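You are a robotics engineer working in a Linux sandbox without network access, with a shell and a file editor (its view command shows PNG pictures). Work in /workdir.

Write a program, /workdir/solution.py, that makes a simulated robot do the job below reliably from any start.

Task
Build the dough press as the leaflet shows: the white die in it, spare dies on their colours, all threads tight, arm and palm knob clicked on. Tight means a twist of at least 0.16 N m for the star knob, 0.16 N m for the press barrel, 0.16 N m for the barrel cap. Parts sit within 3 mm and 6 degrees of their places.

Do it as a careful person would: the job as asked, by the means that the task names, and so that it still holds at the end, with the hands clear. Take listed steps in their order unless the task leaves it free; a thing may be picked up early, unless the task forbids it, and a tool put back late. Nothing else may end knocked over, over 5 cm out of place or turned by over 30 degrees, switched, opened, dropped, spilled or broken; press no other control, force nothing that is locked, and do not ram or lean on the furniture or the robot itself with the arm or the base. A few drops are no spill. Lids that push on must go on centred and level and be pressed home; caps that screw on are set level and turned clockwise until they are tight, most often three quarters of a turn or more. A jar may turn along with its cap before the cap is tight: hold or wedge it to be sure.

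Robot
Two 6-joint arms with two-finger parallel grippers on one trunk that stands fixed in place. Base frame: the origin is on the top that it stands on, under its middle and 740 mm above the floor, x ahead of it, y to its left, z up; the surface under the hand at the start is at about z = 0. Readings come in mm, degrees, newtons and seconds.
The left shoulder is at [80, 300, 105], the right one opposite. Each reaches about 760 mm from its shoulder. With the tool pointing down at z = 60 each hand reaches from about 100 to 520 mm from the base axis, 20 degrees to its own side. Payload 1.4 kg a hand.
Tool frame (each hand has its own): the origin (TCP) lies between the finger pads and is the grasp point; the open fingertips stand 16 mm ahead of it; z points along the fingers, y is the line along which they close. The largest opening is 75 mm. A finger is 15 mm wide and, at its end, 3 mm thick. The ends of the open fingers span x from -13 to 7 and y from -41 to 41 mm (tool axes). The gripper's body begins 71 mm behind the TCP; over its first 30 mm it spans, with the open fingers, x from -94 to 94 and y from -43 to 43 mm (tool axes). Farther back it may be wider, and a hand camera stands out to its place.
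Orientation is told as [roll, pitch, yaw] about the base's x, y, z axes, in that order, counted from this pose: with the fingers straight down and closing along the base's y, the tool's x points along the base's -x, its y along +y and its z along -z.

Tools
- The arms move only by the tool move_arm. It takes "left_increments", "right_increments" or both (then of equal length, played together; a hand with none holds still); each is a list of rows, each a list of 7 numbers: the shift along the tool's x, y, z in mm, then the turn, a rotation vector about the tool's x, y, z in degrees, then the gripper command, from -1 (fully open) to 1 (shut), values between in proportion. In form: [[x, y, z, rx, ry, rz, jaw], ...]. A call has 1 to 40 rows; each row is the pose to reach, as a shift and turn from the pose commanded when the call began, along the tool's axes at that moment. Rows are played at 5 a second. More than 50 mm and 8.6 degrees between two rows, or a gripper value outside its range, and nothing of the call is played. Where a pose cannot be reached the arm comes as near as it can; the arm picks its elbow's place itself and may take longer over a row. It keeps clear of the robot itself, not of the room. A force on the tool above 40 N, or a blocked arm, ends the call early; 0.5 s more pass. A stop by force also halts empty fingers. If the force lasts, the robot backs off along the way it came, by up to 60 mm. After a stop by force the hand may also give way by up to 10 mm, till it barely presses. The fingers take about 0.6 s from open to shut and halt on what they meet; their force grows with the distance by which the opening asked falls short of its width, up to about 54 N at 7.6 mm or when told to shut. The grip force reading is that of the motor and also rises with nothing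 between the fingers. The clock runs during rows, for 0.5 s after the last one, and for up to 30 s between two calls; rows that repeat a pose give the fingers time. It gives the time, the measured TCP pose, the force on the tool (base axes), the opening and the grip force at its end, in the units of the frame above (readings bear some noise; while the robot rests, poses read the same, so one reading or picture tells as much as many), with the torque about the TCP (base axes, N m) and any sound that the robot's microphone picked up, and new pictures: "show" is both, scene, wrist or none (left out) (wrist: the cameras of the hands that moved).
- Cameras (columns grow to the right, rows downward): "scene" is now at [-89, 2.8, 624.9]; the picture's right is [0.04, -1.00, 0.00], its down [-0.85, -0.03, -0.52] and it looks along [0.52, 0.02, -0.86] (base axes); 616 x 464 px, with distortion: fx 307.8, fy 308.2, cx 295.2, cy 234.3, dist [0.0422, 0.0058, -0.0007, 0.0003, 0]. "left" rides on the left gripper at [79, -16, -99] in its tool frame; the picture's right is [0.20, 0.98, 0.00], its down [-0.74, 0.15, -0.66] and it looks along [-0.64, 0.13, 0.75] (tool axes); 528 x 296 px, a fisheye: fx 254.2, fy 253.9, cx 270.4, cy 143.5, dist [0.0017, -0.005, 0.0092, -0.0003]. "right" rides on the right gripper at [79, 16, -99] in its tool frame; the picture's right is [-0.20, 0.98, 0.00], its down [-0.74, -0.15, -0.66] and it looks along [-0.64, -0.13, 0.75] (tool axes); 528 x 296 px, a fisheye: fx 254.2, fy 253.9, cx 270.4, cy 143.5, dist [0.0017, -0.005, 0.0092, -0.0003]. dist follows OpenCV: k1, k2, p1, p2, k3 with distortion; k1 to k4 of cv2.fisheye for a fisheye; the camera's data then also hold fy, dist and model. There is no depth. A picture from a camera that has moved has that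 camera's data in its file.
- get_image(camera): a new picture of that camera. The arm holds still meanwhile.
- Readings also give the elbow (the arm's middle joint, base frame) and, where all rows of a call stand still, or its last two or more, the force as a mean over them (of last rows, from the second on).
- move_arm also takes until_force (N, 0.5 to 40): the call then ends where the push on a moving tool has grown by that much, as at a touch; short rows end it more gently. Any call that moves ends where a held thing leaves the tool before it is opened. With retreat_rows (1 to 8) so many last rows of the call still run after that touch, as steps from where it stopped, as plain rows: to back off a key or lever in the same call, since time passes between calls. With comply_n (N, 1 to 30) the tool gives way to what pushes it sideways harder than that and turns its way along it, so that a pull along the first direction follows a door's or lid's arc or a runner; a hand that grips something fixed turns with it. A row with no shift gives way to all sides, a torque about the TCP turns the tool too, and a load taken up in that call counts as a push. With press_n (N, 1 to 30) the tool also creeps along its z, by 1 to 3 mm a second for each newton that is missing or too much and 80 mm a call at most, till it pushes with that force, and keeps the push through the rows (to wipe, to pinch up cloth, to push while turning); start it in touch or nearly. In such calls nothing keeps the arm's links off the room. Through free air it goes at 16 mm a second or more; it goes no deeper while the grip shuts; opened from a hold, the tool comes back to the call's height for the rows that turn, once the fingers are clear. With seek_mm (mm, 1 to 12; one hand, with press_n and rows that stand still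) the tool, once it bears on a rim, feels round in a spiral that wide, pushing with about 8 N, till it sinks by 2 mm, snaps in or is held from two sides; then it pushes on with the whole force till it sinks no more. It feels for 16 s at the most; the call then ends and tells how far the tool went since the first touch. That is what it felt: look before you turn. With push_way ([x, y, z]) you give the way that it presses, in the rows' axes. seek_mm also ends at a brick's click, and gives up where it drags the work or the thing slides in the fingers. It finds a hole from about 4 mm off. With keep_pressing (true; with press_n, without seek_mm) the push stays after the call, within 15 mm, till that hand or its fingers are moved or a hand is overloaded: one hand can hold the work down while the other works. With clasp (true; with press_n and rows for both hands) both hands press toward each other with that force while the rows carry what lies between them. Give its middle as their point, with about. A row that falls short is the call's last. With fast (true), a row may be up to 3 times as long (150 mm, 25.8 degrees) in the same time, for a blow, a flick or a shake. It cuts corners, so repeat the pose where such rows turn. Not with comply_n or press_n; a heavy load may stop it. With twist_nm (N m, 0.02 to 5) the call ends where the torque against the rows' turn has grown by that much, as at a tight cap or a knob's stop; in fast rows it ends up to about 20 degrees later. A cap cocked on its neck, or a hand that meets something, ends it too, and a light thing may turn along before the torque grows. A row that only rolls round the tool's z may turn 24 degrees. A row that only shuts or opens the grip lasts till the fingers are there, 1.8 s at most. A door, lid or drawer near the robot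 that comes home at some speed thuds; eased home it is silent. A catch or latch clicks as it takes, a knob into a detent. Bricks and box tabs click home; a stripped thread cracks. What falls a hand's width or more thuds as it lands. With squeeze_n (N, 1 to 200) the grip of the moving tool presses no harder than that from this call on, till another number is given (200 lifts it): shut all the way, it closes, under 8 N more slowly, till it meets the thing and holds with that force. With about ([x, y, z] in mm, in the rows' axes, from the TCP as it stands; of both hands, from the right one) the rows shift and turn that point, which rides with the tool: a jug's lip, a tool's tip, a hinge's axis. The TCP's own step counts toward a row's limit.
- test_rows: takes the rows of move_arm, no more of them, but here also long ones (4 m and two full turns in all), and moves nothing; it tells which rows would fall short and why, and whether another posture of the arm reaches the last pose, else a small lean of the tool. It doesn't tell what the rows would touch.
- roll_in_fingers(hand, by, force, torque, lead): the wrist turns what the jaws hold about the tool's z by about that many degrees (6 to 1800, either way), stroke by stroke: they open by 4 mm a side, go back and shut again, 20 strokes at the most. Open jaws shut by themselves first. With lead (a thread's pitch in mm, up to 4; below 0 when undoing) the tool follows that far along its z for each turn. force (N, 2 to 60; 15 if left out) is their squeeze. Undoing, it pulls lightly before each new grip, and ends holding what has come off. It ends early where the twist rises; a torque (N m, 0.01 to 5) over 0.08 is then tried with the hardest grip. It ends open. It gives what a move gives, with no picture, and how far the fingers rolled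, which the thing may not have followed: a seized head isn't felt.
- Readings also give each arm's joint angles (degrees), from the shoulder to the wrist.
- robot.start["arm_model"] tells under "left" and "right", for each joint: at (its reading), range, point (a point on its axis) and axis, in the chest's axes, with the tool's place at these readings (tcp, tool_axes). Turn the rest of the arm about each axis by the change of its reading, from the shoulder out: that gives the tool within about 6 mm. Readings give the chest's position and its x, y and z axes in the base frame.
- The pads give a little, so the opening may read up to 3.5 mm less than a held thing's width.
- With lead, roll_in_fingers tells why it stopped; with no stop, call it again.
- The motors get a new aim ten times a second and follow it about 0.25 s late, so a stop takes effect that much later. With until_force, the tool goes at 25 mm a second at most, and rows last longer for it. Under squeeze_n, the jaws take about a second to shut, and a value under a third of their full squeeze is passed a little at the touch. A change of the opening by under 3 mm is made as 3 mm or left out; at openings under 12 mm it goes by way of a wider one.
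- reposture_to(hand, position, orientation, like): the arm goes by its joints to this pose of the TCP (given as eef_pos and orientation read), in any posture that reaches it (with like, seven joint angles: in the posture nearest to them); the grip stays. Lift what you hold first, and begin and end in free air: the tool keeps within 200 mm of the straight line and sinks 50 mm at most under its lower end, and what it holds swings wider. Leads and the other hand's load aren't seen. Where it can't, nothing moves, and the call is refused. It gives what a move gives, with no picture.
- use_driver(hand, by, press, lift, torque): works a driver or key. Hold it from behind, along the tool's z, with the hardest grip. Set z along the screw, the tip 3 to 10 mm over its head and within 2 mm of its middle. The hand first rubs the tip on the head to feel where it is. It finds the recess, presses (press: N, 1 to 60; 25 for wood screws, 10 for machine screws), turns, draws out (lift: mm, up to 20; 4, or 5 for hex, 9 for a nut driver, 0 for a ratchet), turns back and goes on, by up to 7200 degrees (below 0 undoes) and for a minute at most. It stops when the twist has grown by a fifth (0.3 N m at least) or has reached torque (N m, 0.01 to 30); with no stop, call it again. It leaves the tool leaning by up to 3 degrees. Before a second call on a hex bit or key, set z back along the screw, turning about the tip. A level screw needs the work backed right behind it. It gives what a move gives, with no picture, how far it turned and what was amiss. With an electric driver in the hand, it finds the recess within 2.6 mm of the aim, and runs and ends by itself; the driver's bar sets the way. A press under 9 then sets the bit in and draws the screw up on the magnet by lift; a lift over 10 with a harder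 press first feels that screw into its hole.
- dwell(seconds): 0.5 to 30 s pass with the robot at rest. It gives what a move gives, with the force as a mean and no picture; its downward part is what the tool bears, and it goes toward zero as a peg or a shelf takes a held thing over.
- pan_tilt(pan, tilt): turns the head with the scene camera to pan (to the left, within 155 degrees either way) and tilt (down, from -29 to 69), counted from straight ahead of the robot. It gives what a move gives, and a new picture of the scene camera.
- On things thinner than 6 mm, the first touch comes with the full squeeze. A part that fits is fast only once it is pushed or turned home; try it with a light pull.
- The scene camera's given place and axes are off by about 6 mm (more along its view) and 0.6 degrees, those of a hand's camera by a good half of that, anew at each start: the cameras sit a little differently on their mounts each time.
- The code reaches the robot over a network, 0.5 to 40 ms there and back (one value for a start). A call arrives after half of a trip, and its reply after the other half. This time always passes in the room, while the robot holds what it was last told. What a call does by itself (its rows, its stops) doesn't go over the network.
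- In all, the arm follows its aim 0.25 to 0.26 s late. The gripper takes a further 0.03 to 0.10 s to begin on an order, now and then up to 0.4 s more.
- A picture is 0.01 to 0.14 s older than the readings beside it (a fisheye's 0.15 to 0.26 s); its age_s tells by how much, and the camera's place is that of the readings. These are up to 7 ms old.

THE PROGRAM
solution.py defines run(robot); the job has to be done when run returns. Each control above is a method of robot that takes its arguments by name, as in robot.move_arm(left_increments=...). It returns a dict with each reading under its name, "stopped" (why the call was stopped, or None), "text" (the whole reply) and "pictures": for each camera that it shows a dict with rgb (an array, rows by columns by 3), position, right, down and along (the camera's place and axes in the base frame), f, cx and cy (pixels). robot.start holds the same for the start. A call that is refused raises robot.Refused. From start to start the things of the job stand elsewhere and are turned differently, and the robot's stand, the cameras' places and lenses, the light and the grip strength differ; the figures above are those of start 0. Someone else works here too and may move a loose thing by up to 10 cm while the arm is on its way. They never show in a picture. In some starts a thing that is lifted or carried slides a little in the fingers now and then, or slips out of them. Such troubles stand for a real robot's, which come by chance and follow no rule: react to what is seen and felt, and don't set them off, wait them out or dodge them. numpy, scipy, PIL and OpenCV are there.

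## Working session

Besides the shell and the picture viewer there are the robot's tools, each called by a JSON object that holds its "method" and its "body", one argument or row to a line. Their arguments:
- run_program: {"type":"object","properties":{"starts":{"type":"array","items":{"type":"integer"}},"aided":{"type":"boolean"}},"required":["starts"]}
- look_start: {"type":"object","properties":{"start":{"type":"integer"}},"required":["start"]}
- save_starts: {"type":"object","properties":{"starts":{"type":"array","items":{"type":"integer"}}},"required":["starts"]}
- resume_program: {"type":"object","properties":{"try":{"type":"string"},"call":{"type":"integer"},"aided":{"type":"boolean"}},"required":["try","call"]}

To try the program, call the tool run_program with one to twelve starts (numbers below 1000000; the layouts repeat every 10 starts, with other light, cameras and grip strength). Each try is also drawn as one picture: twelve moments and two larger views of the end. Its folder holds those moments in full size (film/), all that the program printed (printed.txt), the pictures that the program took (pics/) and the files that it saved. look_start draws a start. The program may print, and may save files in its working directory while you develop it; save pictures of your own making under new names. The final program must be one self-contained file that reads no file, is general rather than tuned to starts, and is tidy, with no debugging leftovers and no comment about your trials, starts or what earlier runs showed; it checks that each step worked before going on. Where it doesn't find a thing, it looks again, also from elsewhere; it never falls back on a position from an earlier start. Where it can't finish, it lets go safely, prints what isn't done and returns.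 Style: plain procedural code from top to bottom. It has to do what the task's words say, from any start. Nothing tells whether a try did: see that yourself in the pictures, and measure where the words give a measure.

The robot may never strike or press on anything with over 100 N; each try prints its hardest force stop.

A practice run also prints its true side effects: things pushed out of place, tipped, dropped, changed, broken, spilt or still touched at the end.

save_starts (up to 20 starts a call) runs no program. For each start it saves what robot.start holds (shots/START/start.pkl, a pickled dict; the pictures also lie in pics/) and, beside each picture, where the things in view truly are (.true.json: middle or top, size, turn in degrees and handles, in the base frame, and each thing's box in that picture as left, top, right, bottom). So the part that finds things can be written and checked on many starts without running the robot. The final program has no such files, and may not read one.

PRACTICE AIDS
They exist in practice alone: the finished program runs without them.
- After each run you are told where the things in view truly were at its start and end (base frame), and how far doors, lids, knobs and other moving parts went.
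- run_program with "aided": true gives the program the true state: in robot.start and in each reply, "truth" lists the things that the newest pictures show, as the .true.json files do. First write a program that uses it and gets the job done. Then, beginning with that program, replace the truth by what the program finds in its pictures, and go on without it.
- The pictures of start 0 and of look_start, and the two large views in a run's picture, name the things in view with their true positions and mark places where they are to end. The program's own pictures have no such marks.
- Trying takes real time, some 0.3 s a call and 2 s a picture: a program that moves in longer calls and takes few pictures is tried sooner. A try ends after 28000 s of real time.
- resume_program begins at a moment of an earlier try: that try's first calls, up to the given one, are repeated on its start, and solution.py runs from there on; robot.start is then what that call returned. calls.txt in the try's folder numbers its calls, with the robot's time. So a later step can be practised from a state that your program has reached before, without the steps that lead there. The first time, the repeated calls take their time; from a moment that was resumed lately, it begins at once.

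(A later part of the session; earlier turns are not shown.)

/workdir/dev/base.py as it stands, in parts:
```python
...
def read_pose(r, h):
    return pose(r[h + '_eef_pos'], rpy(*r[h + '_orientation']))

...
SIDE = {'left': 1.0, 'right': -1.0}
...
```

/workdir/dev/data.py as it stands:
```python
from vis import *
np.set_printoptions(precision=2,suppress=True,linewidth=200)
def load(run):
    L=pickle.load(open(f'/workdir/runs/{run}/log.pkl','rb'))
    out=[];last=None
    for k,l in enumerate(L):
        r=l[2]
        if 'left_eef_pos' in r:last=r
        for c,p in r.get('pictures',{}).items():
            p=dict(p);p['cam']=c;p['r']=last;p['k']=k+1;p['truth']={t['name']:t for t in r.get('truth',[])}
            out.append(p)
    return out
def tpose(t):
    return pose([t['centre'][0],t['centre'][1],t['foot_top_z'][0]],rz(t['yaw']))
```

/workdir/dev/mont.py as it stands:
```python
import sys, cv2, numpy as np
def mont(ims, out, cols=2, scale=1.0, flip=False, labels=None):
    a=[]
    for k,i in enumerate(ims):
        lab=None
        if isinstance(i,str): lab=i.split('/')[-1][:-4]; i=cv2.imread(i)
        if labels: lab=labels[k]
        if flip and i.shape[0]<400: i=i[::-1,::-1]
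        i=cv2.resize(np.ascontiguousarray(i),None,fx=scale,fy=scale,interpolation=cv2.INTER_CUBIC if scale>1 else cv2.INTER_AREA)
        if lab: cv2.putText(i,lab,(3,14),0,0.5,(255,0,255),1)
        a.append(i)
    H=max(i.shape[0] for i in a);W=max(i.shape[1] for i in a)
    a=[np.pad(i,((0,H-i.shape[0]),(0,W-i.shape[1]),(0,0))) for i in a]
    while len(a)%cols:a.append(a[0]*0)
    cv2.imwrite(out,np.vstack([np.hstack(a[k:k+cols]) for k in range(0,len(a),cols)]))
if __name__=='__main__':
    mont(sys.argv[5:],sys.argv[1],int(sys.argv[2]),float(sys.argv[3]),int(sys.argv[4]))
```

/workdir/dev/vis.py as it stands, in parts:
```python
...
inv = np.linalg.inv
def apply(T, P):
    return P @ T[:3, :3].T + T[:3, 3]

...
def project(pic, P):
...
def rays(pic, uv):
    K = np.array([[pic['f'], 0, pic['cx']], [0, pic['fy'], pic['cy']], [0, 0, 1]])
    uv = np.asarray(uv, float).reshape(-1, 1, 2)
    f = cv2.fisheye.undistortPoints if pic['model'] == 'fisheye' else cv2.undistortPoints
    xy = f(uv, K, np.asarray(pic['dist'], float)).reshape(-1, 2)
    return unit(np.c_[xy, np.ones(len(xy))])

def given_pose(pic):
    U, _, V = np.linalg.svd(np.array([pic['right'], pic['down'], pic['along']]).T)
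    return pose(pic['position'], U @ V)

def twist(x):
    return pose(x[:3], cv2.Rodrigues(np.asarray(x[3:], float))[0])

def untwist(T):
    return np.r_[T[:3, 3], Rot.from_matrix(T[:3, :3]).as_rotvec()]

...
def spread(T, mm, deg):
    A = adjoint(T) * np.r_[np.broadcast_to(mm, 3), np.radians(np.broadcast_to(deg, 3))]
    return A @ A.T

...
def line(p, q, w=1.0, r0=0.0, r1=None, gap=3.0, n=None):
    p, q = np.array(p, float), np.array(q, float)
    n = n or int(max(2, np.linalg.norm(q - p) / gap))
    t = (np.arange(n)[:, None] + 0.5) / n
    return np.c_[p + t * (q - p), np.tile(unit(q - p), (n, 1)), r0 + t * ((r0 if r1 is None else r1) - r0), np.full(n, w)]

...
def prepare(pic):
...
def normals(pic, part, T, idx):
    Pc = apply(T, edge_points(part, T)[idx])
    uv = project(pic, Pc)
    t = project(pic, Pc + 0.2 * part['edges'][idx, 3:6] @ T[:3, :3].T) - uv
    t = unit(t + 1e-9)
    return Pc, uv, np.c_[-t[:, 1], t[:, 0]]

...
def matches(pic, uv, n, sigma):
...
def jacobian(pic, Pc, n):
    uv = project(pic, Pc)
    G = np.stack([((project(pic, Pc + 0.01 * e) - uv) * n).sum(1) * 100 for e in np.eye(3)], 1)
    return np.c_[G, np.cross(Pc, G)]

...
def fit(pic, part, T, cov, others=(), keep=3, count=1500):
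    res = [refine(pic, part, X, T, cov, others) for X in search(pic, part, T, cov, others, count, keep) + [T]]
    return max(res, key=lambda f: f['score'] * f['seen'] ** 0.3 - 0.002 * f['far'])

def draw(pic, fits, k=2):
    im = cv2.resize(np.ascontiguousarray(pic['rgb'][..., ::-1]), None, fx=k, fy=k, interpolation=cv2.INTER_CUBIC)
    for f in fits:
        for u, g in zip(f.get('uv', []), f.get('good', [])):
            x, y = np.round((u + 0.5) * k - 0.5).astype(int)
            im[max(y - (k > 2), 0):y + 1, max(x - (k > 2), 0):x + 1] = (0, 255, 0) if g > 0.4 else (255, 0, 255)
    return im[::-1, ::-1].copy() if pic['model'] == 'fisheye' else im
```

View /workdir/pics/a.png

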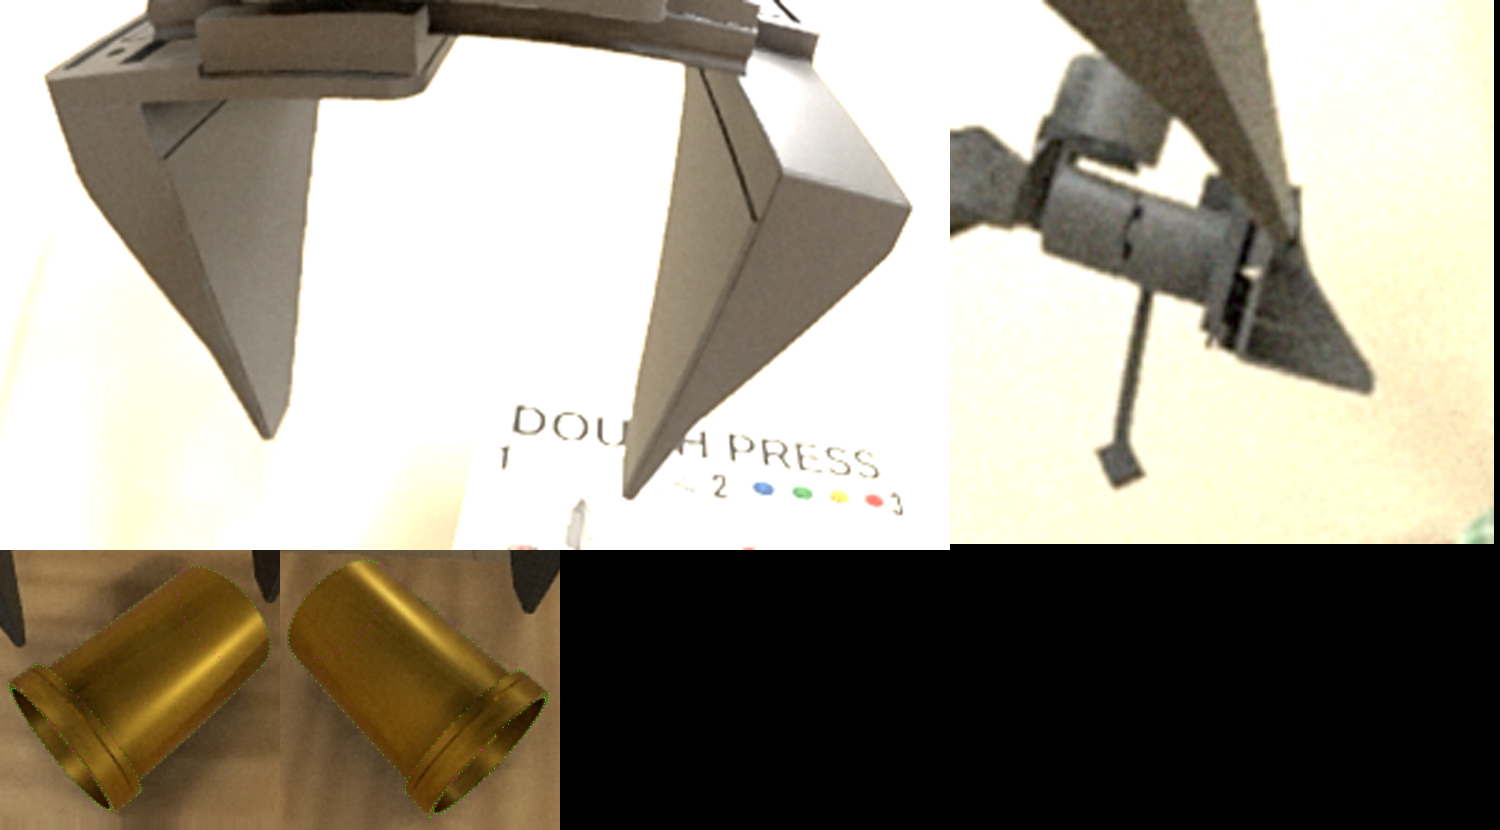

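```bash
cd /workdir/dev; cat > geo4.py <<'E'
from data import *
from mont import mont
P=load('005_start15')[-16:]
p=P[0];M=inv(read_pose(p['r'],'left'))@given_pose(p)@twist(np.r_[.27,.67,4.76,np.radians([-.11,.14,.1])])
def ray(X,Y):
    u=[527-(80+(X+.5)/2.5-.5),295-((Y+.5)/2.5-.5)];return M[:3,:3]@rays(p,u)[0]
o=M[:3,3]
for n,pts in (('R',[(627,497),(626,455),(688,70),(780,175),(757,220)]),('L',[(273,438),(288,405),(318,100),(141,103)])):
    for X in pts:
        d=ray(*X);y=37.5*np.sign(d[1]);print(n,X,o+d*(y-o[1])/d[1])
for a,b in (((632,497),(267,438)),((698,425),(213,355)),((893,247),(88,195))):
    d1=ray(*a);d2=ray(*b)*[1,-1,1];o2=o*[1,-1,1]
    t=np.linalg.lstsq(np.c_[d1,-d2],o2-o,rcond=None)[0];print(o+t[0]*d1,o2+t[1]*d2)
E
python3 geo4.py
```

```text
R (627, 497) [ 10.18 -37.5    6.58]
R (626, 455) [ -1.56 -37.5    9.17]
R (688, 70) [-41.59 -37.5  -56.73]
R (780, 175) [ 19.42 -37.5  -68.49]
R (757, 220) [ 17.35 -37.5  -61.54]
L (273, 438) [ 5.4  37.5  14.43]
L (288, 405) [-4.23 37.5  14.56]
L (318, 100) [-45.7   37.5  -40.31]
L (141, 103) [ 11.98  37.5  -66.81]
[  2.07 -41.27  19.01] [  2.6  -41.26  19.35]
[  1.33 -47.78  -7.24] [  2.06 -47.75  -6.62]
[ -3.82 -69.05 -49.86] [ -1.03 -67.02 -42.72]
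```

```bash
cd /workdir/dev; cat > geo5.py <<'E'
from data import *
from mont import mont
groups=[]
for run in ('005_start15','005_start3'):
    P=load(run)[-16:]
    groups+=[P[0:3],P[6:9]]
for s in range(20):
    r=pickle.load(open(f'../shots/{s}/start.pkl','rb'))
    for h in SIDE: groups.append([dict(r['pictures'][h],cam=h,r=r)])
G=dict(n0x=4.,n0z=16.,f0x=-4.,f0z=15.,f1x=-45.,t=3.,o1x=3.,o1y=10.,o1z=-7.,o2x=0.,o2y=29.,n1x=17.)
def model(g,op):
    E=[]
    for s in (1,-1):
        def V(x,y,z):return (x,s*(op/2+y),z)
        E+=[line(V(g['f0x'],0,g['f0z']),V(g['f1x'],0,-45),n=20),line(V(g['n0x'],g['t'],g['n0z']),V(g['o1x'],g['o1y'],g['o1z']),n=10),line(V(g['o1x'],g['o1y'],g['o1z']),V(g['o2x'],g['o2y'],-40),n=12),
            line(V(g['n0x'],0,g['n0z']),V(g['f0x'],0,g['f0z']),n=5),line(V(g['n0x'],0,g['n0z']),V(g['n0x'],g['t'],g['n0z']),n=3),line(V(g['n0x'],0,g['n0z']),V(g['n1x'],0,-60),.3,n=12)]
    return dict(edges=np.vstack(E),solids=[])
T0=[];Ts=[]
for g in groups:
    p=g[0];h=p['cam'];T=inv(given_pose(p))@read_pose(p['r'],h);T0.append(T)
    for p in g:
        prepare(p)
    f=fit(g[0],model(G,g[0]['r'][h+'_opening']),T,spread(np.eye(4),3.5,.5),count=3000);Ts.append(f['T'])
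    for p in g: p['blurred']={};p['ridges']=None
keys=list(G);prior=inv(spread(np.eye(4),(2.5,2.5,4),.35))
for rd,s in enumerate([3,3,2.5,2.5,2,2,2,1.5,1.5,1.5,1,1,1,1,1,1]):
    n=len(keys);A=np.eye(n)*.02;b=np.zeros(n);back=[];fs=[]
    for i,g in enumerate(groups):
        H=prior.copy();B=np.zeros((6,n));gg=-prior@untwist(Ts[i]@inv(T0[i]))
        for p in g:
            op=p['r'][p['cam']+'_opening'];M=model(G,op);idx=np.arange(len(M['edges']));Pc,uv,nr=normals(p,M,Ts[i],idx)
            r,pw=matches(p,uv,nr,s);w=M['edges'][idx,7]*pw/(1+(r/(.7*s))**2)**2*.5
            J=jacobian(p,Pc,nr);K=np.stack([((project(p,apply(Ts[i],model({**G,k:G[k]+.1},op)['edges'][:,:3]))-uv)*nr).sum(1)*10 for k in keys],1)
            H+=(J.T*w)@J;B+=(J.T*w)@K;gg+=J.T@(w*r);A+=(K.T*w)@K;b+=K.T@(w*r)
            fs.append((p,dict(uv=uv,good=pw*np.exp(-.5*(r/.8)**2))))
        Hi=inv(H);A-=B.T@Hi@B;b-=B.T@Hi@gg;back.append((Hi,B,gg))
    d=np.linalg.solve(A,b)
    for k,v in zip(keys,d):G[k]+=v
    for i,(Hi,B,gg) in enumerate(back):Ts[i]=twist(Hi@(gg-B@d))@Ts[i]
print({k:round(float(v),1) for k,v in G.items()},np.sqrt(np.diag(inv(A))))
E=np.array([untwist(a@inv(b)) for a,b in zip(T0,Ts)])*np.r_[1,1,1,57.3,57.3,57.3]
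print(E[:4],E.mean(0),E.std(0));print(np.array([f['good'].mean() for p,f in fs]))
mont([draw(p,[f],3)[:750,250:1350] for p,f in (fs[0],fs[2],fs[9],fs[15])],'../pics/a.png',2,.7)
E
python3 geo5.py
```

```text
{'n0x': 6.7, 'n0z': 15.1, 'f0x': -5.9, 'f0z': 15.0, 'f1x': -49.8, 't': 2.7, 'o1x': 7.4, 'o1y': 7.1, 'o1z': -12.6, 'o2x': 7.4, 'o2y': 18.6, 'n1x': 13.7} [0.5  0.56 0.56 0.58 0.76 0.1  0.52 0.16 0.67 0.56 0.39 0.51]
[[ 0.89 -0.08  4.85 -0.04  0.04  0.13]
 [-0.11 -2.24  4.17 -0.04  0.22  0.11]
 [-1.22 -1.72 -7.6   0.36 -0.09 -0.04]
 [ 4.27  4.12 -5.86  0.18  0.38  0.02]] [0.37 0.06 0.13 0.   0.05 0.02] [2.37 1.99 4.08 0.12 0.13 0.15]
[0.75 0.73 0.71 0.78 0.75 0.75 0.73 0.74 0.77 0.75 0.74 0.75 0.69 0.75 0.69 0.75 0.7  0.76 0.73 0.76 0.73 0.69 0.73 0.75 0.73 0.8  0.67 0.75 0.68 0.77 0.71 0.76 0.7  0.72 0.72 0.76 0.72 0.73 0.75
 0.74 0.76 0.74 0.71 0.74 0.75 0.77 0.7  0.72 0.7  0.74 0.69 0.73]
```

View /workdir/pics/a.png

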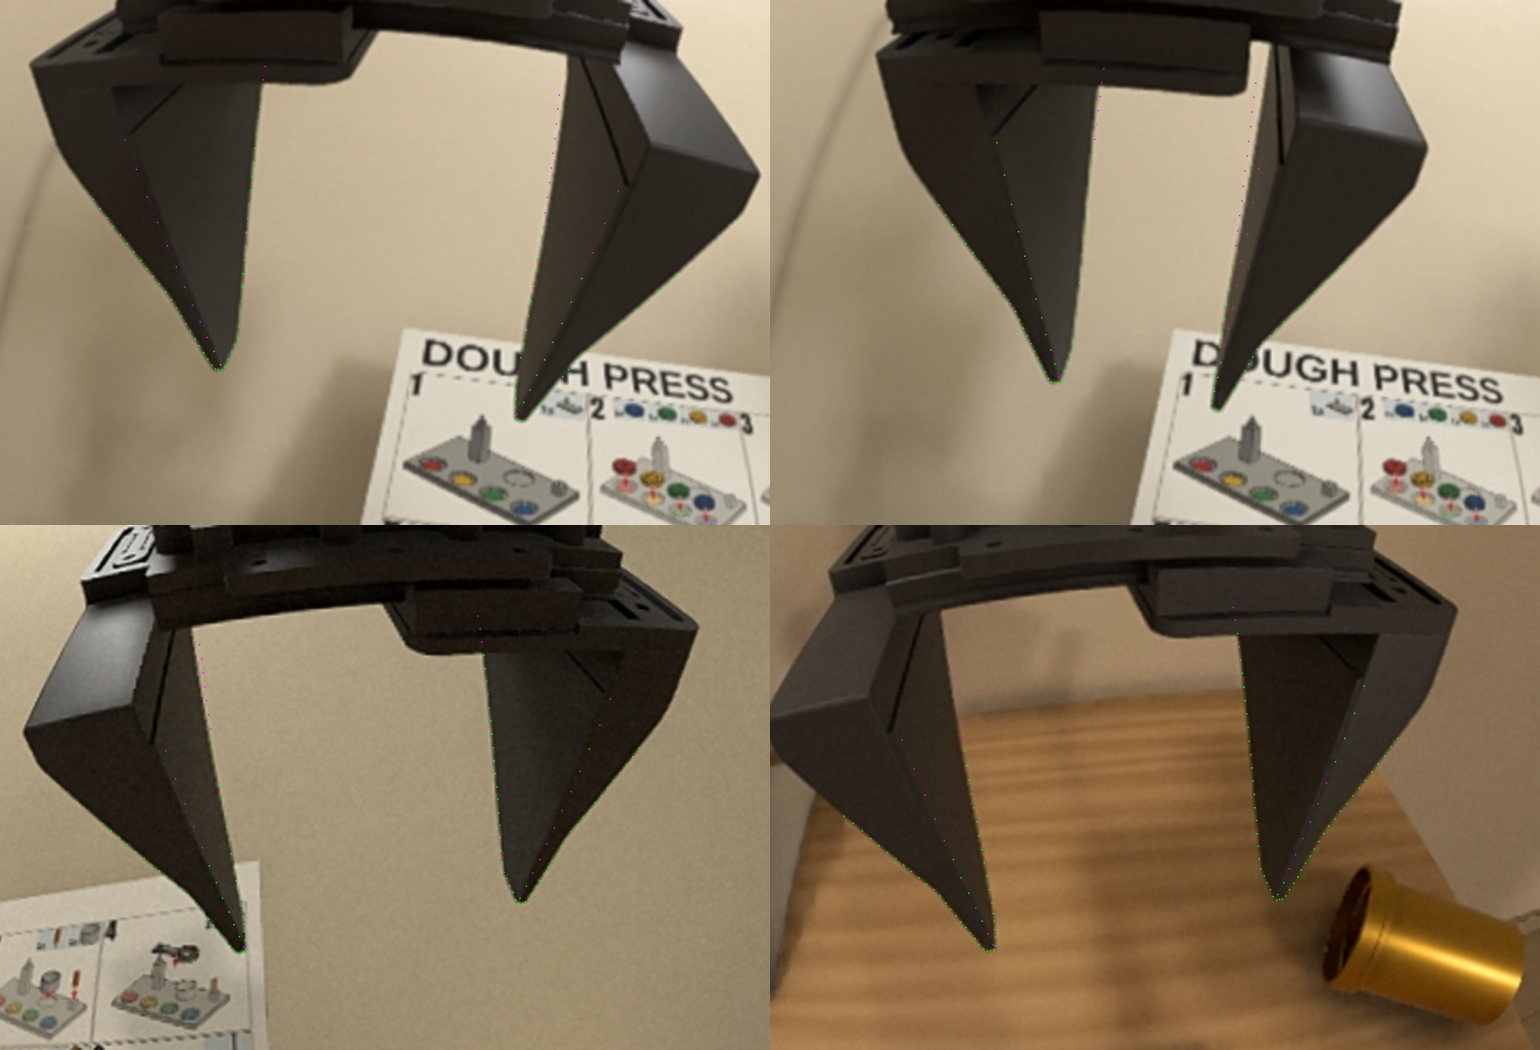

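```bash
cd /workdir; ls -la . dev runs
```

```text
.:
total 44
drwxr-xr-x  7 agent agent 4096 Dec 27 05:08 .
drwxr-xr-x 22 root  root  4096 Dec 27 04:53 ..
drwxr-xr-x  2 agent agent 4096 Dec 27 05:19 dev
drwxr-xr-x  2 agent agent 4096 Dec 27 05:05 pics
drwxr-xr-x  7 agent agent 4096 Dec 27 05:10 runs
drwxr-xr-x 22 agent agent 4096 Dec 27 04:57 shots
-rw-r--r--  1 agent agent 6390 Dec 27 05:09 solution.py
drwxr-xr-x  3 agent agent 4096 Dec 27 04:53 start0
-rw-r--r--  1 agent agent  438 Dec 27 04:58 truth_tab.py

dev:
total 604
drwxr-xr-x 2 agent agent   4096 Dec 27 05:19 .
drwxr-xr-x 7 agent agent   4096 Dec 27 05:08 ..
-rw-r--r-- 1 agent agent   1240 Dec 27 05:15 an3.py
-rw-r--r-- 1 agent agent 263383 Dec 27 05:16 an3_005_start15.pkl
-rw-r--r-- 1 agent agent 246930 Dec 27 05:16 an3_005_start3.pkl
-rw-r--r-- 1 agent agent   2038 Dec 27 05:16 an4.py
-rw-r--r-- 1 agent agent   4755 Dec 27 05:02 base.py
-rw-r--r-- 1 agent agent    210 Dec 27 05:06 crop.py
-rw-r--r-- 1 agent agent    551 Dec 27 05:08 data.py
-rw-r--r-- 1 agent agent    688 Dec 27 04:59 e1.py
-rw-r--r-- 1 agent agent   1887 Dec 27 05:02 e2.py
-rw-r--r-- 1 agent agent   1635 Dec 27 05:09 e3.py
-rw-r--r-- 1 agent agent   3567 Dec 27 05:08 geo1.py
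-rw-r--r-- 1 agent agent    893 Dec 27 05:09 geo2.py
-rw-r--r-- 1 agent agent   5272 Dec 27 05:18 geo3.py
-rw-r--r-- 1 agent agent    698 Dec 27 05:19 geo4.py
-rw-r--r-- 1 agent agent   2550 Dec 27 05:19 geo5.py
-rw-r--r-- 1 agent agent    891 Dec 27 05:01 mont.py
-rw-r--r-- 1 agent agent    987 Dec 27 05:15 parts.py
-rw-r--r-- 1 agent agent   4125 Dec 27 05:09 stand_fit.pkl
-rw-r--r-- 1 agent agent   1020 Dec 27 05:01 t1.py
-rw-r--r-- 1 agent agent  10388 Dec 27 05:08 vis.py

runs:
total 28
drwxr-xr-x 7 agent agent 4096 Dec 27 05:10 .
drwxr-xr-x 7 agent agent 4096 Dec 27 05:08 ..
drwxr-xr-x 3 agent agent 4096 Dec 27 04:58 002_start1
drwxr-xr-x 4 agent agent 4096 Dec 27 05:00 003_start3
drwxr-xr-x 4 agent agent 4096 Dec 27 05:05 004_start3
drwxr-xr-x 4 agent agent 4096 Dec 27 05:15 005_start15
drwxr-xr-x 4 agent agent 4096 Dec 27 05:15 005_start3
```

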